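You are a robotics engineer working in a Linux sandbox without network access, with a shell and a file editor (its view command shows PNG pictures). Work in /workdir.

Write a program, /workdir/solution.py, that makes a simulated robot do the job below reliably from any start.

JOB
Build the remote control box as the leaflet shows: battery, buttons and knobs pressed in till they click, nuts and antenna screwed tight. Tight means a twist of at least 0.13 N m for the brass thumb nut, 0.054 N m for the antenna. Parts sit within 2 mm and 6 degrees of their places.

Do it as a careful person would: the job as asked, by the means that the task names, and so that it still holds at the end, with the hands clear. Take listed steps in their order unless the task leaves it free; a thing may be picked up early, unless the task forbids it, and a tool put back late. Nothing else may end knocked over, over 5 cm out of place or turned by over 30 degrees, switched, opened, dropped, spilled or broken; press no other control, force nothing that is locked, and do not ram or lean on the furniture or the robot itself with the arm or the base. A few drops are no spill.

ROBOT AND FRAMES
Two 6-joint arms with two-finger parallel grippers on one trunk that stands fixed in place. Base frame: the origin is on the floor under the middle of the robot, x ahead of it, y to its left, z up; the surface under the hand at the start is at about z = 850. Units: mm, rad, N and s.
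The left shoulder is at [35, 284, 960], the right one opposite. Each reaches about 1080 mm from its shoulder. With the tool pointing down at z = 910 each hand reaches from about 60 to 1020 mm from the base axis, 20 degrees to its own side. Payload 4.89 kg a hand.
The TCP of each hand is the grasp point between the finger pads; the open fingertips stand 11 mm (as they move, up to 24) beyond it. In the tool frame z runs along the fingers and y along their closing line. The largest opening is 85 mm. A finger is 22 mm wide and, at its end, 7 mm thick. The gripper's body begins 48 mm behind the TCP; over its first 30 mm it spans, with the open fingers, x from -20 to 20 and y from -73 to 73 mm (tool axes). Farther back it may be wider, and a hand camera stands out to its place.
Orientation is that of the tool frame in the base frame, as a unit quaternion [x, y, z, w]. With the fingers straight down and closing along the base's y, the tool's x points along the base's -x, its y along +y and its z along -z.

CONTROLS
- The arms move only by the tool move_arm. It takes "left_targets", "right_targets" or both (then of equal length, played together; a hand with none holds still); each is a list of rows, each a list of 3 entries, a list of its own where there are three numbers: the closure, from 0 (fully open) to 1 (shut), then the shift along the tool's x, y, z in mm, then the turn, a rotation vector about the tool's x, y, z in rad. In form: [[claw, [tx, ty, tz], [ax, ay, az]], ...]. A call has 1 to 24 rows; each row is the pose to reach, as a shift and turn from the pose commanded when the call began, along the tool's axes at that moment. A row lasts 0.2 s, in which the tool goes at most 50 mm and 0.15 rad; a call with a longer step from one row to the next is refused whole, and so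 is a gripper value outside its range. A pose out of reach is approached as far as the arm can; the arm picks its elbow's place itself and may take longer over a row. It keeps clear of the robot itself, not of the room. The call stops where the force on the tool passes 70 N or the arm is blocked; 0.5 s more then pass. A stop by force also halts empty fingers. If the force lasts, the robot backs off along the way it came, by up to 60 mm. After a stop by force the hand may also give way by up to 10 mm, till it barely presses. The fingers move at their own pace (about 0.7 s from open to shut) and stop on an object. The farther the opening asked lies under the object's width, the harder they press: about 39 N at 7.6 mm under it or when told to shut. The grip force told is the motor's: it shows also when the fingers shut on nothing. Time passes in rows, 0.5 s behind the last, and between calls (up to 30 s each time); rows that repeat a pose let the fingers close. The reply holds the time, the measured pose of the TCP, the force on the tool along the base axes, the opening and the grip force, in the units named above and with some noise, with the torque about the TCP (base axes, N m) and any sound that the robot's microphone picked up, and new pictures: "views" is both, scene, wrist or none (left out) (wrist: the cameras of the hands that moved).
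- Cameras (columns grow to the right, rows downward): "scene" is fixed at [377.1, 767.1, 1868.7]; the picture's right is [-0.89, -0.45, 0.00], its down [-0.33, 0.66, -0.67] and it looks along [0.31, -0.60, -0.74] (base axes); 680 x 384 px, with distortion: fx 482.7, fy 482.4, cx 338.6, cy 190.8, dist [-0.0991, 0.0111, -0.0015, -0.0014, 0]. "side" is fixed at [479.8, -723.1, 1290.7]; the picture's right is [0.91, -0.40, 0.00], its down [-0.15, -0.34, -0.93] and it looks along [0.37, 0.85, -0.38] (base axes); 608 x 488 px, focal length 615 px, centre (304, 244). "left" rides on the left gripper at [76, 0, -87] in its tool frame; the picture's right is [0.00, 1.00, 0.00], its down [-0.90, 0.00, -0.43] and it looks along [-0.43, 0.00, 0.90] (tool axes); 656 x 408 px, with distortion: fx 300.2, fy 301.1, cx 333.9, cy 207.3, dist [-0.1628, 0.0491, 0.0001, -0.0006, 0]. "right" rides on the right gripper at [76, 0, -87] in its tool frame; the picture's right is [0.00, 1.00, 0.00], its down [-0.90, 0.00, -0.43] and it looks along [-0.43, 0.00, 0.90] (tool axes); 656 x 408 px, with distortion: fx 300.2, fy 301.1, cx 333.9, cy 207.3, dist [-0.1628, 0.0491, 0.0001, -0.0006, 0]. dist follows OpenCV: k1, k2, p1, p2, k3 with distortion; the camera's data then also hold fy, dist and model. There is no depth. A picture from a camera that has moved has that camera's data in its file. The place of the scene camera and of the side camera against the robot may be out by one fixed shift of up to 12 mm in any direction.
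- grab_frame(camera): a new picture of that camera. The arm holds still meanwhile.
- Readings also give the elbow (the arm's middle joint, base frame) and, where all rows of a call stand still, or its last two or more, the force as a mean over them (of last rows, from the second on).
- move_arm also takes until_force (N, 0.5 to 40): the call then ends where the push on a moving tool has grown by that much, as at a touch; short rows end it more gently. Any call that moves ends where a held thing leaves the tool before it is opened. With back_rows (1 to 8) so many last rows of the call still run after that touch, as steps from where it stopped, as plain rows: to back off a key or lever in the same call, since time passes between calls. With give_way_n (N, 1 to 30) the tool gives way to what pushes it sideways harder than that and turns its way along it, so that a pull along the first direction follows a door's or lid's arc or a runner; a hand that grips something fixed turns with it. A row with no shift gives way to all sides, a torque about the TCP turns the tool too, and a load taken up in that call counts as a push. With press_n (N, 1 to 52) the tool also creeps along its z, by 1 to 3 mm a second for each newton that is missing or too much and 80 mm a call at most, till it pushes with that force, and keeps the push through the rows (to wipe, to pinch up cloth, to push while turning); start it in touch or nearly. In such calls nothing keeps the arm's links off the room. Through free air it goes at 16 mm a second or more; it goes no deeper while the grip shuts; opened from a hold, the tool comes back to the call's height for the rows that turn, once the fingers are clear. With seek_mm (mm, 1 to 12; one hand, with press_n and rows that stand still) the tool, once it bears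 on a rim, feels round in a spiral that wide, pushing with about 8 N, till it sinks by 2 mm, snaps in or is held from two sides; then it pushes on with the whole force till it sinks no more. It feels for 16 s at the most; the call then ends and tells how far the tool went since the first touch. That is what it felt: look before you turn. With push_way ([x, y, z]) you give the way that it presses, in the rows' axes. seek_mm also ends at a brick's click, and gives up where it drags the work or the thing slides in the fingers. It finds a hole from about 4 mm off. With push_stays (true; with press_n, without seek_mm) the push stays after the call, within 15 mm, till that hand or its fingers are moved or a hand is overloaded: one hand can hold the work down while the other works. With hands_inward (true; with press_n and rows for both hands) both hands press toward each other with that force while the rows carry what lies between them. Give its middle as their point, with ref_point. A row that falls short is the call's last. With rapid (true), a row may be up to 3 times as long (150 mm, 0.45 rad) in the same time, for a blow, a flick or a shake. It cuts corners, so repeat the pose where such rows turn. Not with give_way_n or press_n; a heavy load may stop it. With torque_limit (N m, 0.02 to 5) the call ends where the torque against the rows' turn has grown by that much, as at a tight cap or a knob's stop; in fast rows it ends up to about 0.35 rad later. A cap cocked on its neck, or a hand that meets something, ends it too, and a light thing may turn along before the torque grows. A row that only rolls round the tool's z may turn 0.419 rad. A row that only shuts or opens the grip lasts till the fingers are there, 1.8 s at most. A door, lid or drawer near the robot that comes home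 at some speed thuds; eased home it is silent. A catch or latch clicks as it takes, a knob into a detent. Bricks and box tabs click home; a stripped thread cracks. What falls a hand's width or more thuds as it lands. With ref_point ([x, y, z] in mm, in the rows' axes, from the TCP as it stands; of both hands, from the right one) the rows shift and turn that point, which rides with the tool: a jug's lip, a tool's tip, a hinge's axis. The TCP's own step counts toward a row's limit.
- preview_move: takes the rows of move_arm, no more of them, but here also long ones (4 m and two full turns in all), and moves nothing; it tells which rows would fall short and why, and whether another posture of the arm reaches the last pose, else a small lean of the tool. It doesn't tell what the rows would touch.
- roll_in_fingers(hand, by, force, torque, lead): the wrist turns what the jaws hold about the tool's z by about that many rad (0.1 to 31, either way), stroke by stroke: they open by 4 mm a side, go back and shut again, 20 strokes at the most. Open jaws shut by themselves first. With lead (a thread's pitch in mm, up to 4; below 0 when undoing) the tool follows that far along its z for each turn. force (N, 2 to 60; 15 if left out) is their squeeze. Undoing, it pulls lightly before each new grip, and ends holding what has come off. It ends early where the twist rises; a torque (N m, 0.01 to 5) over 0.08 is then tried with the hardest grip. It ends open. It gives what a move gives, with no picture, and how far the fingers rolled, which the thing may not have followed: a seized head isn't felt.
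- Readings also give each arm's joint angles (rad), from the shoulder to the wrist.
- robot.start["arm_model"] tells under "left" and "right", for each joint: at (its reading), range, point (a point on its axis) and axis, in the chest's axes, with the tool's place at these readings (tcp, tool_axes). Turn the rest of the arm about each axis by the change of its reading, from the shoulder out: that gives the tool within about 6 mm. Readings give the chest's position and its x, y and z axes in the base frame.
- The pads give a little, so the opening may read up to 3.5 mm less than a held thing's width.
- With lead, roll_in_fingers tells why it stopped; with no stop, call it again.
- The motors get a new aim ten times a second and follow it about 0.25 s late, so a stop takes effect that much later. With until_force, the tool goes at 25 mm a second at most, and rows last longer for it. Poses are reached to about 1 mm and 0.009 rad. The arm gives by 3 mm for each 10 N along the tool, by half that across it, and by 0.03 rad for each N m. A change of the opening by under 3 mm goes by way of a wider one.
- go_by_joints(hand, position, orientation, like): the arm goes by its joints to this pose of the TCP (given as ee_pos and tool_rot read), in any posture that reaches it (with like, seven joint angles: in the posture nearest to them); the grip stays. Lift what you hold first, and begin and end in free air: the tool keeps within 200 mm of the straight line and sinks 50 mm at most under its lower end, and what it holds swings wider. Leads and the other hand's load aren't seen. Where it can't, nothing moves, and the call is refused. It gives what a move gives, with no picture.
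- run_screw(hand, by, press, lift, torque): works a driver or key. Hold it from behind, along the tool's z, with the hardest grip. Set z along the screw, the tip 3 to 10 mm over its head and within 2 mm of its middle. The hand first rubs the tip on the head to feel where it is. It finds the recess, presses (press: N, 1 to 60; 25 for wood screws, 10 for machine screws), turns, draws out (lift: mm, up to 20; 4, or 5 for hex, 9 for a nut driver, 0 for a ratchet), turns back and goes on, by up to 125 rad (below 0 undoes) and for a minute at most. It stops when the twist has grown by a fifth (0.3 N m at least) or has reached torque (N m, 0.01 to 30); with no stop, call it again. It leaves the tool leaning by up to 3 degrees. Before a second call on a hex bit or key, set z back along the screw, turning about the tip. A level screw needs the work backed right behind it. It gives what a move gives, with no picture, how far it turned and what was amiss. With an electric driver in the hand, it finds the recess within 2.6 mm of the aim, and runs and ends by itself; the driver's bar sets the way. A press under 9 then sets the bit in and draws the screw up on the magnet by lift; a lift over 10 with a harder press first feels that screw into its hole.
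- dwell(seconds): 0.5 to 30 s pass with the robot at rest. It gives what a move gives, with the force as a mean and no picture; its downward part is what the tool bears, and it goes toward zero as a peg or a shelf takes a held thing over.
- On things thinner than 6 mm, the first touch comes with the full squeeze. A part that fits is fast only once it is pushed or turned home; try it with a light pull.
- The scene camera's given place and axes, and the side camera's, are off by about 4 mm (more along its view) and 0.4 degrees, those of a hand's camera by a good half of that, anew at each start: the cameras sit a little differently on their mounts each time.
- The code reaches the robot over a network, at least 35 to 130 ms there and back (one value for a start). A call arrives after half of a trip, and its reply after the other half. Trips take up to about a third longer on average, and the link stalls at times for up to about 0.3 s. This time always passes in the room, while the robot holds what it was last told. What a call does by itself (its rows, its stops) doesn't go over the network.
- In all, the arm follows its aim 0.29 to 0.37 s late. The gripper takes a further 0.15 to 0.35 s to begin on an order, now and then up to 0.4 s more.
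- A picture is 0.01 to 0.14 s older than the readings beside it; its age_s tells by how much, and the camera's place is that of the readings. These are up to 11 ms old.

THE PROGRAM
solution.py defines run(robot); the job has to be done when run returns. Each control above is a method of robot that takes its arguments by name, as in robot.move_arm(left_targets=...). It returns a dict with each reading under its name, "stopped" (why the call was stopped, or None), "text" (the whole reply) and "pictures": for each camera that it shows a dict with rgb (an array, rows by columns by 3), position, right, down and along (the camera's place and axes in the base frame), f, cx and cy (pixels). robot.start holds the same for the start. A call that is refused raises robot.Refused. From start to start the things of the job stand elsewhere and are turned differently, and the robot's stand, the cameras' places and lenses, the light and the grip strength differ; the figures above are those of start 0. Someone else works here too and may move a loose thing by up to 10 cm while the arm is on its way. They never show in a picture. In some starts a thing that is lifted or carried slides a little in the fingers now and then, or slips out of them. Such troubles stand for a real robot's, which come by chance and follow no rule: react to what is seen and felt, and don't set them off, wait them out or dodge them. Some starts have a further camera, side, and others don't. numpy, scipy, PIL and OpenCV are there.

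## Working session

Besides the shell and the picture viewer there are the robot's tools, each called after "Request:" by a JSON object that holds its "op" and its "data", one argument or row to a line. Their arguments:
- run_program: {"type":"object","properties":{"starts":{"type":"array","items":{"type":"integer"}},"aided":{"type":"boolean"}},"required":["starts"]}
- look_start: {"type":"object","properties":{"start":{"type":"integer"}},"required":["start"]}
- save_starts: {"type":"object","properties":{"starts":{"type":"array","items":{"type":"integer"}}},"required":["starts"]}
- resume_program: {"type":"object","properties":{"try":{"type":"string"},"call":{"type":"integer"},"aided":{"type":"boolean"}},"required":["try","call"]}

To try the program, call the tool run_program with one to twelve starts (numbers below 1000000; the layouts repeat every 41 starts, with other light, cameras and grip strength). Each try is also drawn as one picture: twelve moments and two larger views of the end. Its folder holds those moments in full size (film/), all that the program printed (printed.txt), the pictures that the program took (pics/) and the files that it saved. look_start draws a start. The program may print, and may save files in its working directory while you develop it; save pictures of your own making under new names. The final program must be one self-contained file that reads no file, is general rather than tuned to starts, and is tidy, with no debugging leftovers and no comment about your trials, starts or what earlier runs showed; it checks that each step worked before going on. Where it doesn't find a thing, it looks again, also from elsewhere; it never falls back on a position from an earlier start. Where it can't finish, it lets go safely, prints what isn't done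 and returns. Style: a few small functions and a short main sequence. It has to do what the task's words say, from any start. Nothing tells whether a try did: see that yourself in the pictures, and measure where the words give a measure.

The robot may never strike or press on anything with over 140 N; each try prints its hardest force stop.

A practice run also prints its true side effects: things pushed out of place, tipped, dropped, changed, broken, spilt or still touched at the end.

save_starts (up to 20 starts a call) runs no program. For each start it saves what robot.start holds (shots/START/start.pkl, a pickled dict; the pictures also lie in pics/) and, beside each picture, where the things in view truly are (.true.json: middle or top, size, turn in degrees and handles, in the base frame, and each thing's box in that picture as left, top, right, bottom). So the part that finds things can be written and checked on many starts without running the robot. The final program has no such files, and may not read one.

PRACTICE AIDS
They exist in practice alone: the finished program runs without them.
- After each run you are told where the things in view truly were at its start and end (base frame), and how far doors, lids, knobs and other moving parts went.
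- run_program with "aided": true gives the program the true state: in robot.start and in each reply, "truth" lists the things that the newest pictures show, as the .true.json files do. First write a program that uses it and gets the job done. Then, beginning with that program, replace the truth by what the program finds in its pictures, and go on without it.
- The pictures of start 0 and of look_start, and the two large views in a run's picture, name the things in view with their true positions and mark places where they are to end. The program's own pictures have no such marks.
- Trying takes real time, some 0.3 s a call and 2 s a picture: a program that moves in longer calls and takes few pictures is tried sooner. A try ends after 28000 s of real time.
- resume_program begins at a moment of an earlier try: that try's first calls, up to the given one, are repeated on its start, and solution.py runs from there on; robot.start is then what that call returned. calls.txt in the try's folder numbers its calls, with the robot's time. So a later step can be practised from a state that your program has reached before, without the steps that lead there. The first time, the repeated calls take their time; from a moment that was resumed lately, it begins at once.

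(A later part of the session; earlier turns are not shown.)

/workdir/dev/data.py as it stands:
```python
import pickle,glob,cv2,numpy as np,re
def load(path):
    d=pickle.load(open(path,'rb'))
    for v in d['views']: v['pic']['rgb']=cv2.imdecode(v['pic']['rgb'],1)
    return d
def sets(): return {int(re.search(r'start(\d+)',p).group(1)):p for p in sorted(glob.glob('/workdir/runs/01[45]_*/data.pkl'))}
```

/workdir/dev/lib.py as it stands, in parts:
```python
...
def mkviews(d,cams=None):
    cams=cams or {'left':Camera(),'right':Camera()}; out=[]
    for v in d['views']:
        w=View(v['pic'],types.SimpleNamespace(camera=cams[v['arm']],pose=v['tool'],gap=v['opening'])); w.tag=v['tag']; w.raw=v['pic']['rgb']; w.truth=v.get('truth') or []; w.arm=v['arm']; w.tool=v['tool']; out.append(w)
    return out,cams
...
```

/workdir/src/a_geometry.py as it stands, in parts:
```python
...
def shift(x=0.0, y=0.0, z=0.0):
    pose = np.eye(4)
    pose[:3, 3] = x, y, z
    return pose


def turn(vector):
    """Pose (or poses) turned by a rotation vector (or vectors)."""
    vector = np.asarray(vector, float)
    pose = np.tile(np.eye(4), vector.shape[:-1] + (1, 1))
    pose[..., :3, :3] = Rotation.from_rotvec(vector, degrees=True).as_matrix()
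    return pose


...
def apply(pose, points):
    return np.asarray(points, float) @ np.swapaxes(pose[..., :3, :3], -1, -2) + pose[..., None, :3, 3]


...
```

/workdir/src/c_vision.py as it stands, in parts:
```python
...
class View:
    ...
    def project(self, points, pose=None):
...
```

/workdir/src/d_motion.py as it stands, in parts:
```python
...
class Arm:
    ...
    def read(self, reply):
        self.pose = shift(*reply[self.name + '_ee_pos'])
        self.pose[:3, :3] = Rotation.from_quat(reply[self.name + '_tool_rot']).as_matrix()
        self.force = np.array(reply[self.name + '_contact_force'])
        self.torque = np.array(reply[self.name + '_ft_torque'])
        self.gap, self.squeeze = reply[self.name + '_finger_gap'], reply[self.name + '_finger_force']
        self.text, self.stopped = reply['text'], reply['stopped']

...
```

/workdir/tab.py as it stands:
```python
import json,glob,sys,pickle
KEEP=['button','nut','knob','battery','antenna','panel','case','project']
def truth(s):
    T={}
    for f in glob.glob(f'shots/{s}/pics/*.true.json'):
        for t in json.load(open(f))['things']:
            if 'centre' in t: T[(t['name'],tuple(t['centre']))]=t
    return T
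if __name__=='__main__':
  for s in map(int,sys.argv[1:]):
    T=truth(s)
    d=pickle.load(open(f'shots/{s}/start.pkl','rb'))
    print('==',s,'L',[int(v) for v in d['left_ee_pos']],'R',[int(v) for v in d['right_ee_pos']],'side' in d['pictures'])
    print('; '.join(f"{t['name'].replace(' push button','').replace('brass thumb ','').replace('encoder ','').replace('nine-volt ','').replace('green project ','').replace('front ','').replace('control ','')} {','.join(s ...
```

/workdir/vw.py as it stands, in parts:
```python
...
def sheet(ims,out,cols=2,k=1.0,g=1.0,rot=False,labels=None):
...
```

View /workdir/v/a.png

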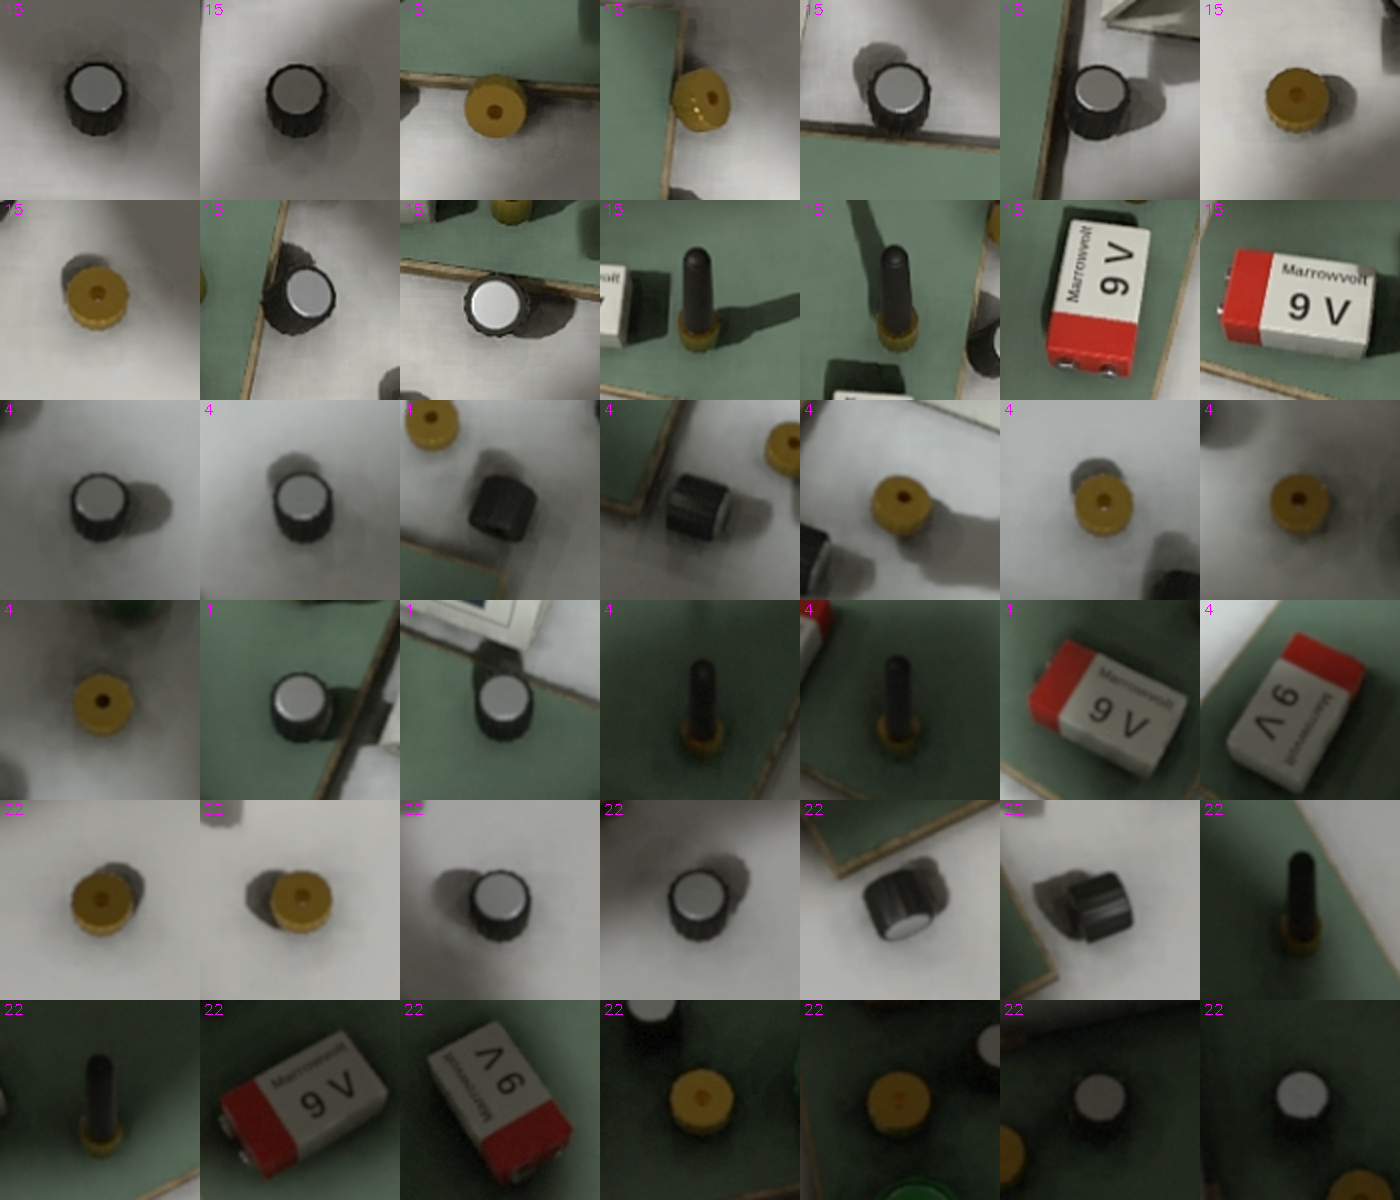

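```bash
cd /workdir && for r in 008 009 010; do echo == $r; cut -c1-210 runs/${r}_start33/log.txt | head -48; done
```

```text
== 008
gripped t 12.0 p [ 520.8 -202.3  887.1] rv [ -0.1   0.  -85.9] f [-0.2  0.3 -0.7] tq [-0.03 -0.02  0.  ] gap 26.5 29.0 
over t 17.4 p [570.   30.  902.1] rv [  0.3  -0.1 -89.8] f [-0.2  0.7 -0.9] tq [ 0.02  0.   -0.01] gap 26.5 28.4 
  t 18.4 p [569.6  30.5 900.1] rv [  0.3  -0.1 -89.8] f [ 0.   0.8 -0.1] tq [-0.01 -0.04  0.  ] gap 26.5 28.6 
  t 19.3 p [570.  30. 898.] rv [  0.3  -0.1 -89.8] f [ 0.7 -2.   1.1] tq [-0.03 -0.05  0.  ] gap 26.5 28.9 
  t 20.3 p [569.8  29.9 897. ] rv [  0.3  -0.1 -89.8] f [ 0.9 -2.2  2.9] tq [-0.02 -0.03 -0.02] gap 26.5 29.0 
  t 21.2 p [569.9  29.8 896.2] rv [  0.3  -0.1 -89.8] f [-0.5 -1.8  4.7] tq [0.01 0.   0.01] gap 26.5 28.4 
  t 22.1 p [570.   29.9 895.1] rv [  0.4  -0.1 -89.8] f [-0.6  0.2  6.3] tq [0. 0. 0.] gap 26.5 28.5 
  t 23.1 p [569.9  30.  894.3] rv [  0.4  -0.3 -89.8] f [-0.2 -2.   8.6] tq [-0.05 -0.03 -0.02] gap 26.5 29.2 
  t 24.0 p [569.9  30.1 893.7] rv [  0.3  -0.1 -89.8] f [-1.4 -1.5 13.4] tq [-0.06  0.11 -0.01] gap 26.5 28.8 
  t 24.9 p [569.9  30.1 893.7] rv [  0.3  -0.1 -89.8] f [-0.5 -3.4 14.7] tq [-0.11  0.12  0.  ] gap 26.5 28.9 
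  t 25.9 p [569.9  30.2 893.6] rv [  0.3  -0.1 -89.8] f [-1.3 -3.8 19.1] tq [-0.14  0.16  0.02] gap 26.5 28.7 
  t 26.8 p [570.   30.1 893.6] rv [  0.3  -0.1 -89.8] f [-4.3 -3.4 25.2] tq [-0.09  0.22  0.01] gap 26.5 28.6 
  t 27.7 p [570.   30.1 893.6] rv [  0.3  -0.1 -89.8] f [-5.  -4.6 29.4] tq [-0.14  0.28  0.04] gap 26.5 28.5 
  t 28.6 p [570.   30.2 893.5] rv [  0.3  -0.1 -89.8] f [-4.1 -6.1 32.2] tq [-0.19  0.3   0.02] gap 26.5 28.4 
   truth nine-volt battery [570.0, 30.0, 874.0] -90.0 0 [865.0, 883.0]
gripped t 46.2 p [573.4 277.9 909.6] rv [0. 0. 0.] f [ 1.3 -0.5  0. ] tq [-0.02  0.03  0.01] gap 6.1 28.7 
down t 55.9 p [572.9  67.7 941.6] rv [0. 0. 0.] f [ 0.3 -0.4 -3.1] tq [-0.01 -0.03 -0.01] gap 6.1 27.7 stopped in row 8 (left hand): FORCE
   truth front panel [577.0, 70.0, 916.0] -90.0 0 [896.0, 935.0]
gripped t 71.6 p [ 514.7 -100.2  884.9] rv [ 0.  -0.1  0. ] f [-0.5 -0.5  0.1] tq [ 0.01 -0.01  0.01] gap 0.1 20.5 
  t 80.1 p [621.2 -12.8 945.5] rv [0. 0. 0.] f [ 0.3  0.2 -1.3] tq [ 0.01 -0.01  0.02] gap 0.1 20.1 
  t 81.0 p [621.2 -12.5 942.5] rv [0. 0. 0.] f [-0.6  0.   0.1] tq [-0.03 -0.05  0.01] gap 0.1 20.5 
  t 81.9 p [621.2 -12.7 941.6] rv [ 0.  -0.1  0. ] f [-0.3  0.1  0. ] tq [-0.01 -0.03 -0.03] gap 0.1 20.8 
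  t 82.9 p [620.6 -11.8 938.7] rv [ 0.  -0.1  0. ] f [0.8 0.6 0.6] tq [ 0.04 -0.03  0.  ] gap 0.1 21.1 
  t 83.8 p [620.8 -12.  937.2] rv [ 0.  -0.1  0. ] f [-0.8 -1.   2.4] tq [ 0.01 -0.04 -0.02] gap 0.1 20.6 
  t 84.7 p [620.8 -12.  937.1] rv [ 0.  -0.1  0. ] f [-0.5 -0.4  4.7] tq [-0.03  0.01  0.01] gap 0.1 19.1 
  t 85.6 p [620.8 -12.  937.1] rv [ 0.  -0.2  0. ] f [-1.1 -0.9  8.4] tq [0.01 0.02 0.01] gap 0.1 18.0 
roll t 87.9 p [620.5 -12.3 937.2] rv [0. 0. 0.] f [0.2 0.  0.4] tq [ 0.02  0.01 -0.03] gap 0.1 20.0 fingers rolled: 0.0 | strokes: 0 | stopped: the jaws are shut, and hold nothing
== 009
  fine bias [-0.77 -2.24  1.54] 2
gripped t 73.0 p [ 542.3 -143.9  884.2] rv [ 0.1  0.  -0.2] f [-0.1  0.5 -1. ] tq [-0.01  0.02  0.05] gap 19.8 28.3 
  fine bias [-0.14  0.07  0.49] 2
   truth brass thumb nut [621.0, -12.0, 931.0] 137.0 1 [925.0, 938.0]
  t 79.6 p [621.6 -12.4 948.1] rv [ 0.1  0.  -0.2] f [-0.2  0.1  0. ] tq [ 0.   -0.02  0.01] gap 19.8 28.6 
  t 80.5 p [621.5 -12.4 946.2] rv [ 0.1  0.  -0.2] f [-0.1  0.3 -0.9] tq [-0.01 -0.02 -0.03] gap 19.8 28.9 
  t 81.4 p [621.9 -12.4 944. ] rv [ 0.1  0.  -0.2] f [-0.4  0.  -0.8] tq [0.01 0.01 0.01] gap 19.8 29.0 
  t 82.3 p [621.7 -12.3 942. ] rv [ 0.1  0.  -0.2] f [ 0.7 -0.2 -0.5] tq [-0.02 -0.02  0.03] gap 19.8 29.0 
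  t 83.3 p [621.  -11.7 940.1] rv [ 0.1  0.  -0.2] f [ 0.1  1.5 -0.4] tq [0. 0. 0.] gap 19.8 28.5 
  t 84.2 p [621.5 -12.2 937.1] rv [ 0.   0.  -0.2] f [ 1.2 -0.8 -1.8] tq [-0.06 -0.02 -0.01] gap 19.8 29.0 
  t 85.1 p [621.4 -12.3 937.1] rv [ 0.1 -0.1 -0.2] f [1.5 1.5 1.6] tq [-0.01 -0.01  0.  ] gap 19.8 28.8 
  t 86.0 p [621.4 -12.2 937.1] rv [ 0.  -0.1 -0.2] f [ 0.2 -2.4  6. ] tq [-0.04  0.   -0.01] gap 19.8 28.6 
  t 87.0 p [621.4 -12.2 936.9] rv [ 0.1 -0.1 -0.2] f [-0.8 -1.7 10. ] tq [-0.05  0.   -0.02] gap 19.8 29.1 
   truth brass thumb nut [622.0, -12.0, 919.0] 138.0 0 [913.0, 925.0]
roll t 115.7 p [621.9 -11.7 936.4] rv [0.1 0.  0.7] f [ 0.  -0.3  0.2] tq [0.01 0.01 0.04] gap 29.4 0.0 fingers rolled: 6.283 | strokes: 4
   truth brass thumb nut [622.0, -12.0, 918.0] 140.0 0 [912.0, 924.0]
roll t 145.0 p [621.7 -11.8 935.9] rv [0.3 0.3 1. ] f [-0.2  0.2 -0.1] tq [-0.03  0.01 -0.02] gap 29.4 0.1 fingers rolled: 6.283 | strokes: 4
   truth brass thumb nut [622.0, -12.0, 917.0] 141.0 0 [911.0, 923.0]
roll t 174.5 p [621.9 -12.2 934.9] rv [0.8 0.3 1.6] f [-0.7 -0.4 -0.2] tq [-0.01  0.    0.01] gap 29.4 0.0 fingers rolled: 6.283 | strokes: 4
   truth brass thumb nut [622.0, -12.0, 916.0] 142.0 0 [910.0, 922.0]
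  fine bias [ 0.63 -0.77  0.42] 3
gripped t 184.4 p [ 583.7 -117.1  898.6] rv [-0.1  0.  -0.1] f [ 0.4  0.  -0.3] tq [ 0.01  0.04 -0.05] gap 27.4 28.6 
  fine bias [ 0.49 -0.28 -0.56] 1
   truth yellow push button [584.0, 96.0, 926.0] 145.0 1 [912.0, 941.0]
  t 190.4 p [584.5  95.4 949.9] rv [-0.1  0.  -0.1] f [ 0.5  0.5 -1.1] tq [-0.03 -0.03 -0.01] gap 27.4 28.9 
  t 191.3 p [584.4  95.6 948.5] rv [-0.1  0.  -0.1] f [-0.8  0.5  0. ] tq [ 0.03  0.02 -0.02] gap 27.4 28.7 
  t 192.3 p [584.4  95.8 946.3] rv [-0.1  0.  -0.1] f [0.  1.4 1.2] tq [-0.01 -0.02  0.03] gap 27.4 29.3 
  t 193.2 p [584.4  96.  945.8] rv [-0.2  0.  -0.1] f [0.4 1.  4. ] tq [-0.09 -0.01  0.02] gap 27.4 28.8 
  t 194.1 p [584.3  96.4 945.7] rv [-0.2  0.  -0.1] f [-2.6  2.4  8.4] tq [-0.17  0.07  0.04] gap 27.4 28.8 
  t 195.0 p [584.3  96.4 945.5] rv [-0.3  0.   0. ] f [-3.1  1.7 10.7] tq [-0.23  0.05  0.02] gap 27.4 29.2 
  t 195.9 p [584.3  96.5 945.2] rv [-0.3 -0.1  0.1] f [-3.6  1.3 13.7] tq [-0.29  0.06  0.1 ] gap 27.4 29.1 
  t 196.9 p [584.   96.4 944.9] rv [-0.5 -0.1  0.1] f [-3.6  0.2 17.6] tq [-0.31  0.05  0.16] gap 27.4 28.3 
   truth yellow push button [585.0, 96.0, 919.0] 145.0 0 [905.0, 933.0]
   truth yellow push button [583.0, 95.0, 903.0] 147.0 0 [889.0, 917.0]
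  t 203.5 p [585.2  95.8 944.6] rv [0.2 0.  0.2] f [ 0.6  0.3 -0.1] tq [0.   0.03 0.02] gap 3.6 0.2 
  t 204.4 p [584.6  95.1 942.6] rv [0.2 0.  0.2] f [-0.5 -0.5  0.1] tq [0.01 0.01 0.02] gap 3.6 0.0 
  t 206.1 p [584.7  95.1 941. ] rv [0.2 0.  0.2] f [0.1 0.5 2.1] tq [-0.03 -0.02 -0.01] gap 0.1 18.7 
  t 207.4 p [584.7  95.2 940.2] rv [0.2 0.  0.2] f [0.1 1.  1.5] tq [ 0.   -0.01 -0.01] gap 1.7 0.1 heard: snap | stopped in row 1 (right hand): the held thing left the tool; the commanded pose is now the measu
  t 208.3 p [584.7  95.1 940.2] rv [ 0.2 -0.1  0.2] f [-0.7 -0.1  5. ] tq [0.1  0.04 0.  ] gap 1.0 0.0 
  t 210.2 p [584.8  95.2 940. ] rv [ 0.3 -0.1  0.2] f [-2.4 -1.5  9.3] tq [0.01 0.08 0.01] gap 0.0 19.1 
  t 211.1 p [584.8  95.3 939.9] rv [ 0.3 -0.1  0.2] f [-1.1 -0.8 11.2] tq [-0.02  0.07  0.01] gap 0.0 19.4 
  t 212.0 p [584.8  95.3 939.9] rv [ 0.3 -0.2  0.2] f [-1.4 -1.1 15.4] tq [-0.07  0.09  0.02] gap 0.0 19.0 
  t 212.9 p [584.8  95.3 939.9] rv [ 0.3 -0.2  0.2] f [-3.5 -2.4 19. ] tq [-0.08  0.11  0.04] gap 0.0 18.8 
  t 213.9 p [584.9  95.3 939.9] rv [ 0.3 -0.3  0.2] f [-3.  -2.9 21.8] tq [-0.06  0.11  0.02] gap 0.0 19.0 
  t 214.8 p [585.   95.3 939.8] rv [ 0.5 -0.2  0.2] f [-5.8 -1.2 27.9] tq [-0.06  0.21 -0.03] gap 0.0 19.1 
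  t 215.7 p [585.   95.4 939.8] rv [ 0.5 -0.3  0.2] f [-4.9 -5.4 32.4] tq [-0.12  0.21 -0.03] gap 0.0 19.0 
   truth yellow push button [584.0, 95.0, 902.0] 147.0 0 [888.0, 916.0]
  fine bias [-0.42 -0.42  0.49] 1
== 010
gripped t 72.0 p [ 542.7 -143.3  884.7] rv [ 0.1  0.  -0.2] f [-0.3  0.3 -0.2] tq [ 0.01 -0.03 -0.01] gap 19.8 28.9 
   truth brass thumb nut [620.0, -12.0, 931.0] 137.0 1 [924.0, 937.0]
 probe (4, 0) at [  3.    0.6 938. ] f [-4.1 -3.2  7.8] 
 probe (3, 0) at [  3.4   0.8 938. ] f [-1.1 -4.7 10.4] 
 probe (2, 0) at [  2.2   1.  937.6] f [-0.4 -2.2  9.2] 
 probe (1, 0) at [  2.    0.9 936.6] f [ 0.5 -4.1  8.5] 
 probe (0, 0) at [  0.8   0.9 936.4] f [ 1.3 -2.1  5.8] 
 probe (-1, 0) at [ -2.    1.4 937.2] f [-1.6 -1.   7.8] 
 probe (-2, 0) at [ -2.2   1.2 937.2] f [-1.4 -0.7  6.1] 
 probe (-3, 0) at [ -3.4   1.8 937.2] f [-1.4 -1.9  8. ] 
 probe (0, 3) at [ -0.2   4.9 937.2] f [-1.8 -1.6  7.2] 
 probe (0, 2) at [  0.    3.6 937.1] f [-1.5 -1.3  7.7] 
 probe (0, 1) at [ -0.3   2.6 937.3] f [-2.4  0.   7.7] 
 probe (0, -1) at [  0.5   0.8 936.5] f [-0.6 -1.4  7.1] 
 probe (0, -2) at [  0.3  -0.  936.6] f [ 0.4 -0.1  7.7] 
 probe (0, -3) at [  0.2  -0.7 936.5] f [-0.3  2.   6.9] 
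on t 127.2 p [621.1 -10.9 934.5] rv [ -0.2   0.  149.9] f [-1.9 -3.2  1.6] tq [0. 0. 0.] gap 18.0 28.6 
tw0 t 129.8 p [621.6 -10.8 934.2] rv [-0.2 -0.1 50.1] f [ 2.3 -3.  -0.4] tq [0.   0.04 0.01] gap 18.0 28.8 
tw0 t 132.5 p [621.6 -11.8 933.7] rv [ -0.1  -0.2 -49.9] f [ 2.6 -3.8  0.4] tq [-0.1  -0.11  0.03] gap 18.0 29.3 
tw0 t 135.1 p [620.7 -11.5 933.7] rv [  -0.2   -0.2 -150. ] f [-2.2 -3.1  0.9] tq [-0.01  0.03  0.02] gap 18.0 29.0 
   truth brass thumb nut [621.0, -11.0, 918.0] 8.0 0 [912.0, 924.0]
tw1 t 145.0 p [621.7 -10.9 932.8] rv [ 0.  -0.2 49.8] f [ 2.9 -1.7  0.9] tq [0.   0.02 0.03] gap 19.2 29.0 
tw1 t 147.7 p [621.4 -11.7 932.4] rv [ -0.2  -0.1 -50.1] f [-0.1 -4.7 -0.2] tq [-0.02  0.01  0.03] gap 19.2 28.3 
tw1 t 150.3 p [620.7 -11.4 932.3] rv [   0.2   -0.3 -150.3] f [ 0.  -3.7 -0.7] tq [0.02 0.   0.03] gap 19.2 29.0 
   truth brass thumb nut [621.0, -11.0, 917.0] 67.0 0 [911.0, 923.0]
tw2 t 160.4 p [621.2 -11.4 932.3] rv [-0.1 -0.1 50.1] f [ 2.2 -2.5 -0.5] tq [0.   0.03 0.01] gap 19.3 28.7 
tw2 t 162.7 p [621.3 -11.4 932.3] rv [-0.1  0.  11.3] f [ 0.3 -0.2  1. ] tq [ 0.01  0.   -0.01] gap 19.3 28.7 stopped in row 3 (right hand): the torque grew by the amount asked; the commanded pose is now the me
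0 [-0.01  0.03  0.01] [-0.1  0.   7.9] [-0.1 -0.1  0.8] 
   truth brass thumb nut [621.0, -11.0, 917.0] -75.0 0 [911.0, 923.0]
1 [-0.01 -0.02 -0.02] [-0.1  0.   4.2] [ 0.2  0.5 -0.6] 
2 [0.04 0.   0.  ] [-0.1  0.   0.2] [0.3 0.  0.9] 
3 [ 0.01 -0.04 -0.05] [-0.1  0.  -4.1] [-0.2 -0.3  0.4] 
   truth brass thumb nut [621.0, -11.0, 917.0] -87.0 0 [911.0, 923.0]
4 [0.   0.03 0.01] [-0.1  0.  -8. ] [-0.2 -1.4 -0.4] 
5 [ 0.03 -0.01  0.  ] [ -0.1   0.  -12.1] [ 0.2  0.  -0.4] 
6 [ 0.02 -0.01  0.  ] [  0.    0.  -16.1] [-0.3  0.5 -0.2] 
   truth brass thumb nut [621.0, -11.0, 917.0] -99.0 0 [911.0, 923.0]
7 [0.04 0.01 0.03] [  0.   0. -20.] [ 0.2 -0.3 -0.2] 
8 [0.   0.03 0.01] [  0.    0.  -23.9] [-0.8  0.3 -0.3] 
9 [0.02 0.01 0.  ] [  0.    0.  -27.9] [-0.3 -0.6 -0.7] 
   truth brass thumb nut [621.0, -11.0, 917.0] -110.0 0 [911.0, 923.0]
10 [0.05 0.03 0.03] [  0.   0. -32.] [ 0.  -0.7 -0.3] 
11 [0.03 0.04 0.  ] [  0.   0. -36.] [ 0.6  0.5 -0.4] 
12 [ 0.01 -0.01  0.  ] [  0.    0.  -39.8] [ 0.  -0.7  0.1] 
   truth brass thumb nut [621.0, -11.0, 917.0] -122.0 0 [911.0, 923.0]
13 [0.09 0.02 0.05] [  0.   0. -44.] [-0.5 -0.3  0.6] 
```

```bash
cd /workdir && cat > /tmp/a.py <<'E'
import sys; sys.path.insert(0,'.')
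from tab import truth
import numpy as np
import collections
R=collections.defaultdict(list)
for s in range(40):
    T=truth(s)
    b=[t for t in T.values() if 'control case' in t['name'] or 'project board' in t['name']]
    a=[t for t in T.values() if t['name']=='antenna'][0]
    y=np.radians(a['yaw']); Rm=np.array([[np.cos(y),-np.sin(y)],[np.sin(y),np.cos(y)]])
    c=np.array(a['centre'][:2])-Rm@[285,0]
    for t in T.values():
        if not any(k in t['name'] for k in ('push button','nut','encoder','nine','antenna','front panel')):
            R[t['name']].append([*(Rm.T@(np.array(t['centre'][:2])-c)),t['centre'][2],(t['yaw']-a['yaw']+180)%360-180,*t['size']])
np.set_printoptions(precision=0,suppress=True,linewidth=200)
for k,v in R.items():
    v=np.array(v); print(k,len(v),v.min(0),v.max(0)[:4])
E
python /tmp/a.py
```

```text
Traceback (most recent call last):
  File "/tmp/a.py", line 14, in <module>
    R[t['name']].append([*(Rm.T@(np.array(t['centre'][:2])-c)),t['centre'][2],(t['yaw']-a['yaw']+180)%360-180,*t['size']])
                                                                               ~^^^^^^^
KeyError: 'yaw'
```

```bash
cd /workdir && for r in 011 012; do echo == $r; grep -v '^[0-9]' runs/${r}_start33/log.txt | cut -c1-190 | head -60; done; sed -i "s/(t\['yaw'\]-/(t.get('yaw',0)-/; s/\*t\['size'\]/*t.get('size',[0,0,0])/" /tmp/a.py; python /tmp/a.py
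```

```text
== 011
tw0 t 183.9 p [622.7 -10.2 934.4] rv [ 0.4 -0.7 50.1] f [7.6 2.2 0. ] tq [ 0.01 -0.25  0.  ] gap 18.0 28.7 
tw0 t 186.4 p [622.4 -12.9 934.5] rv [  0.   -0.6 -49.9] f [ 6.  -6.   0.6] tq [-0.05 -0.07 -0.01] gap 18.0 29.1 
tw0 t 189.0 p [619.4 -12.3 934. ] rv [  -0.2    0.3 -149.7] f [ 0.2 -5.3  0.7] tq [-0.21 -0.01  0.02] gap 18.0 29.0 
   truth brass thumb nut [621.0, -11.0, 916.0] -82.0 0 [910.0, 922.0]
tw1 t 200.0 p [621.8 -10.6 935.2] rv [ 0.4 -0.7 50.2] f [7.7 1.7 0.3] tq [ 0.11 -0.15  0.03] gap 19.1 29.4 
tw1 t 202.5 p [621.7 -12.7 934.8] rv [  0.1  -0.5 -50.1] f [ 5.7 -4.2  0.3] tq [-0.1  -0.11  0.04] gap 19.1 28.7 
tw1 t 205.1 p [620.4 -12.  934. ] rv [  -0.3    0.2 -150. ] f [ 2.6 -1.6  0. ] tq [ 0.    0.   -0.01] gap 19.1 28.7 
   truth brass thumb nut [621.0, -11.0, 916.0] -25.0 0 [910.0, 922.0]
tw2 t 215.8 p [622.  -10.3 934.7] rv [ 0.1 -0.6 50.2] f [7.8 1.7 0. ] tq [ 0.02 -0.18  0.04] gap 19.1 28.7 
tw2 t 218.3 p [621.8 -12.8 934. ] rv [  0.4  -0.1 -50.1] f [ 6.  -5.6 -0.4] tq [-0.11 -0.11  0.04] gap 19.1 29.4 
tw2 t 220.9 p [620.  -11.9 933.5] rv [  -0.2   -0.  -150. ] f [ 1.7 -4.3 -0.6] tq [-0.04  0.01  0.01] gap 19.1 28.7 
   truth brass thumb nut [621.0, -11.0, 915.0] 38.0 0 [909.0, 921.0]
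tw3 t 232.0 p [622.2 -10.4 934.9] rv [ 0.4 -0.6 49.9] f [ 6.9  3.3 -1. ] tq [ 0.   -0.25  0.  ] gap 18.2 29.3 
tw3 t 234.6 p [621.9 -12.6 934.6] rv [  0.1  -0.4 -50.1] f [ 5.7 -3.1  0.6] tq [-0.15  0.03  0.02] gap 18.2 28.6 
tw3 t 237.1 p [619.4 -11.9 934.2] rv [  -0.6    0.2 -150.2] f [-1.6 -5.7  1.1] tq [0.   0.01 0.05] gap 18.2 28.9 
   truth brass thumb nut [621.0, -11.0, 914.0] 97.0 0 [908.0, 920.0]
tw4 t 247.9 p [621.3 -10.7 935.4] rv [ 0.4 -0.7 50.1] f [8.4 4.  1.3] tq [ 0.1  -0.07 -0.01] gap 19.2 29.2 
tw4 t 250.0 p [620.9 -11.7 935. ] rv [  0.2  -0.2 -17.5] f [-1.7  0.9 -0.1] tq [ 0.01  0.   -0.02] gap 19.2 28.9 stopped in row 8 (right hand): the torque grew by the amount asked; the comma
  tq [0.   0.04 0.04]
tw4 t 254.1 p [621.3 -11.8 935. ] rv [  0.1  -0.3 -19. ] f [ 0.   0.4 -1.2] tq [ 0.   -0.05 -0.02] gap 18.4 28.5 stopped in row 2 (right hand): the torque grew by the amount asked; the comma
  tq [-0.01  0.04  0.01]
tw4 t 258.2 p [621.2 -11.7 934.9] rv [  0.1  -0.2 -19.9] f [0.3 1.3 0.1] tq [-0.04 -0.01 -0.23] gap 18.4 29.2 stopped in row 2 (right hand): the torque grew by the amount asked; the commande
  tq [-0.04  0.   -0.08]
tw4 t 262.4 p [621.3 -11.7 934.9] rv [  0.   -0.2 -21.2] f [-0.1 -0.7 -0.1] tq [-0.02  0.   -0.26] gap 18.4 28.7 stopped in row 2 (right hand): the torque grew by the amount asked; the comma
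  tq [-0.05 -0.01 -0.01]
tw4 t 266.5 p [621.3 -11.8 934.9] rv [  0.   -0.3 -22.8] f [-0.1 -0.6  0.5] tq [-0.02  0.02 -0.24] gap 18.4 28.9 stopped in row 2 (right hand): the torque grew by the amount asked; the comma
  tq [-0.09 -0.05 -0.04]
tw4 t 270.6 p [621.3 -11.8 934.9] rv [  0.   -0.2 -24.5] f [ 0.3  0.6 -0.5] tq [-0.02 -0.01 -0.19] gap 18.3 28.6 stopped in row 2 (right hand): the torque grew by the amount asked; the comma
  tq [-0.08 -0.04  0.  ]
tw4 t 274.6 p [621.3 -11.8 934.8] rv [  0.   -0.2 -25.4] f [ 0.2  0.7 -0.1] tq [ 0.   -0.05 -0.17] gap 18.3 29.0 stopped in row 2 (right hand): the torque grew by the amount asked; the comma
  tq [-0.06 -0.04 -0.06]
tw4 t 278.7 p [621.3 -11.7 934.8] rv [  0.   -0.3 -26.5] f [-0.7  0.1 -0.1] tq [ 0.01 -0.01 -0.09] gap 18.3 28.4 stopped in row 2 (right hand): the torque grew by the amount asked; the comma
  tq [-0.06  0.    0.  ]
tw4 t 282.8 p [621.3 -11.8 934.8] rv [  0.   -0.3 -26.5] f [0.4 0.5 0.7] tq [-0.04 -0.04 -0.12] gap 18.3 28.6 stopped in row 2 (right hand): the torque grew by the amount asked; the commande
  tq [-0.05 -0.01 -0.02]
tw4 t 286.8 p [621.3 -11.8 934.8] rv [  0.   -0.3 -26.6] f [-0.4 -0.6  0.7] tq [-0.01 -0.02 -0.08] gap 18.3 28.7 stopped in row 2 (right hand): the torque grew by the amount asked; the comma
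  tq [-0.01 -0.03  0.02]
tw4 t 290.8 p [621.3 -11.8 934.8] rv [  0.   -0.3 -26.9] f [-1.   0.8  0.6] tq [-0.01  0.   -0.12] gap 18.3 28.0 stopped in row 2 (right hand): the torque grew by the amount asked; the comma
  tq [-0.04  0.    0.02]
tw4 t 294.8 p [621.3 -11.8 934.7] rv [  0.   -0.3 -27.1] f [-1.  -0.5  0.1] tq [-0.01 -0.02 -0.07] gap 18.3 28.7 stopped in row 2 (right hand): the torque grew by the amount asked; the comma
  tq [-0.01  0.01  0.05]
tw4 t 298.9 p [621.3 -11.8 934.7] rv [ -0.1  -0.2 -27.5] f [ 0.  -0.6  0.7] tq [ 0.    0.03 -0.08] gap 18.2 28.5 stopped in row 2 (right hand): the torque grew by the amount asked; the comma
  tq [-0.01  0.01 -0.01]
tw4 t 302.9 p [621.3 -11.7 934.7] rv [ -0.1  -0.3 -27.7] f [ 0.1 -0.5  0.4] tq [ 0.   -0.01 -0.09] gap 18.2 29.0 stopped in row 2 (right hand): the torque grew by the amount asked; the comma
  tq [0.06 0.01 0.02]
tw4 t 306.9 p [621.3 -11.8 934.6] rv [ -0.1  -0.3 -27.8] f [-0.2  0.1 -0.5] tq [ 0.01  0.01 -0.1 ] gap 18.2 28.4 stopped in row 2 (right hand): the torque grew by the amount asked; the comma
  tq [0.   0.04 0.01]
tw4 t 311.0 p [621.2 -11.8 934.6] rv [ -0.1  -0.3 -28.1] f [-0.6  0.9 -0.4] tq [-0.01 -0.03 -0.05] gap 18.2 28.9 stopped in row 2 (right hand): the torque grew by the amount asked; the comma
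  tq [0.   0.04 0.05]
tw4 t 315.0 p [621.2 -11.8 934.6] rv [ -0.1  -0.3 -28.2] f [ 0.  -0.1 -0.1] tq [-0.04  0.01 -0.02] gap 18.2 28.5 stopped in row 2 (right hand): the torque grew by the amount asked; the comma
  tq [0.04 0.08 0.07]
   truth brass thumb nut [621.0, -12.0, 914.0] -94.0 0 [908.0, 920.0]
   truth brass thumb nut [621.0, -12.0, 914.0] -95.0 0 [908.0, 920.0]
   truth brass thumb nut [621.0, -12.0, 914.0] -96.0 0 [908.0, 920.0]
   truth brass thumb nut [621.0, -12.0, 914.0] -96.0 0 [908.0, 920.0]
   truth brass thumb nut [621.0, -12.0, 914.0] -98.0 0 [908.0, 920.0]
   truth brass thumb nut [621.0, -12.0, 914.0] -99.0 0 [908.0, 920.0]
   truth brass thumb nut [621.0, -12.0, 914.0] -99.0 0 [908.0, 920.0]
   truth brass thumb nut [621.0, -12.0, 914.0] -99.0 0 [908.0, 920.0]
gripped t 398.6 p [ 622.6 -163.8  887.6] rv [0.  0.  0.1] f [ 0.   0.3 -0.3] tq [ 0.    0.01 -0.02] gap 20.1 29.4 
== 012
cycle 183.5 ([621.0, -11.0, 916.0], -82.0, 0) [-0.14 -0.14  0.01] [-0.4 -3.7  0.8]
cycle 191.6 ([621.0, -11.0, 916.0], -24.0, 0) [-0.13 -0.13  0.  ] [ 1.7 -5.1  0.5]
cycle 200.2 ([621.0, -12.0, 915.0], 51.0, 0) [-0.13 -0.11  0.01] [ 6.5 -0.9  0.5]
cycle 208.8 ([622.0, -11.0, 914.0], 109.0, 0) [-0.03 -0.05  0.02] [ 0.8 -5.   0.5]
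cycle 214.8 ([621.0, -12.0, 914.0], 39.0, 0) [-0.03 -0.1   0.02] [ 5.8  0.7 -0.3]
slip 4 0.09 ([620.0, -12.0, 914.0], -63.0, 0) 
slip 8 0.17 ([620.0, -12.0, 914.0], -92.0, 0) 
slip 20 0.15 ([620.0, -12.0, 914.0], -95.0, 0) 
grip t 247.2 p [ 802.5 -226.9  877.5] rv [  0.5 -27.7   0.1] f [-0.2  0.2  0.5] tq [0.03 0.   0.04] gap 19.3 28.3 
over t 253.0 p [617.6 146.9 947. ] rv [ 22.3 -22.2  88.1] f [ 0.  -0.3 -0.4] tq [-0.01  0.03 -0.01] gap 19.3 28.6 
([618.0, 153.0, 925.0], 137.0, 1) [620.5 152.5   0. ]
on t 254.4 p [620.8 146.6 940.1] rv [ 22.5 -22.   88.1] f [-1.4 -3.2 -0.1] tq [-0.07  0.    0.  ] gap 19.3 29.0 
([621.0, 153.0, 919.0], 138.0, 0)
   truth front panel [576.0, 71.0, 916.0] -90.0 0 [896.0, 935.0]
   truth control case [576.0, 70.0, 886.0] -90.0 0 [859.0, 913.0]
control case 13 [ -0.  -2. 886.   0. 190. 116.  54.] [  0.  -2. 886.   0.]
green project board 11 [ -0.  -2. 861.   0. 624. 184.  23.] [  0.  -2. 861.   0.]
motors drawer 19 [ 178.  388. 1157.  135.    0.    0.    0.] [ 179.  389. 1157.  135.]
fifth-lowest-row far-right drawer 19 [ 178.  384. 1112.  135.    0.    0.    0.] [ 179.  385. 1112.  135.]
fourth-lowest-row far-right drawer 14 [ 178.  388. 1067.  135.    0.    0.    0.] [ 179.  389. 1067.  135.]
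breadboard 11 [ 149.  370. 1195.   -6.   46.   35.    8.] [ 149.  371. 1195.   -6.]
light switch 3 [ 363.  475. 1111.  135.    0.    0.    0.] [ 364.  475. 1111.  135.]
sweep button 4 [-388.  -43.  883.   90.    0.    0.    0.] [-388.  -43.  883.   90.]
battery pack 3 [-392.   11.  896.    0.   44.   48.   30.] [-392.   11.  896.    0.]
proto drawer 3 [ 149.  387. 1200.  135.    0.    0.    0.] [ 149.  388. 1200.  135.]
latch bolt 1 [560. 503. 940. 135.   0.   0.   0.] [560. 503. 940. 135.]
remote control leaflet 2 [  0. 198. 983.   0. 420. 193. 265.] [  0. 198. 983.   0.]
relay 1 [ 190.  330. 1110.    0.   22.   18.   20.] [ 190.  330. 1110.    0.]
```

```bash
cd /workdir && cat > /tmp/a.py <<'E'
exec(open('/workdir/dev/lib.py').read())
PP=pickle.load(open('dev/poses.pkl','rb'))
ims=[];lab=[]
for s in (8,0,15,4,22,27):
    d=load(sets()[s]); V,c=mkviews(d)
    for n in c: c[n].offset,c[n].information=PP[s]['cams'][n]
    C=PP[s]['C']
    L=[t for v in V for t in v.truth if 'leaflet' in t['name']][0]
    l=apply(np.linalg.inv(C),[L['centre']])[0]; print(s,l,L['yaw'],L['size'],L['foot_top_z'],L['tilt'])
    F=C@shift(l[0],l[1]-96,0)@turn([55,0,0])
    x,y=np.meshgrid(np.arange(-20,240,.5),np.arange(130,-20,-.5))
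    pts=apply(F,np.stack([x,y,0*x],-1))
    for v in [v for v in V if v.tag=='survey'][:1]+[v for v in V if v.tag=='caseR'][1:2]:
        u=v.project(pts).astype(np.float32); ims.append(cv2.remap(v.raw,u[...,0],u[...,1],cv2.INTER_LINEAR)); lab.append(s)
sheet(ims,'v/a.png',cols=3,k=1,g=0.7,labels=lab)
E
python /tmp/a.py
```

```text
8 [  0.85 200.79 133.  ] -135.0 [420.0, 193.0, 265.0] [850.0, 1115.0] 0
0 [ -6.9  201.03 133.  ] -90.0 [420.0, 193.0, 265.0] [850.0, 1115.0] 0
15 [ -1.03 199.8  133.  ] -135.0 [420.0, 193.0, 265.0] [850.0, 1115.0] 0
4 [ -0.7  199.74 133.  ] -135.0 [420.0, 193.0, 265.0] [850.0, 1115.0] 0
22 [ -0.43 200.24 133.  ] -90.0 [420.0, 193.0, 265.0] [850.0, 1115.0] 0
27 [-15.97 203.15 133.  ] -135.0 [420.0, 193.0, 265.0] [850.0, 1115.0] 0
```

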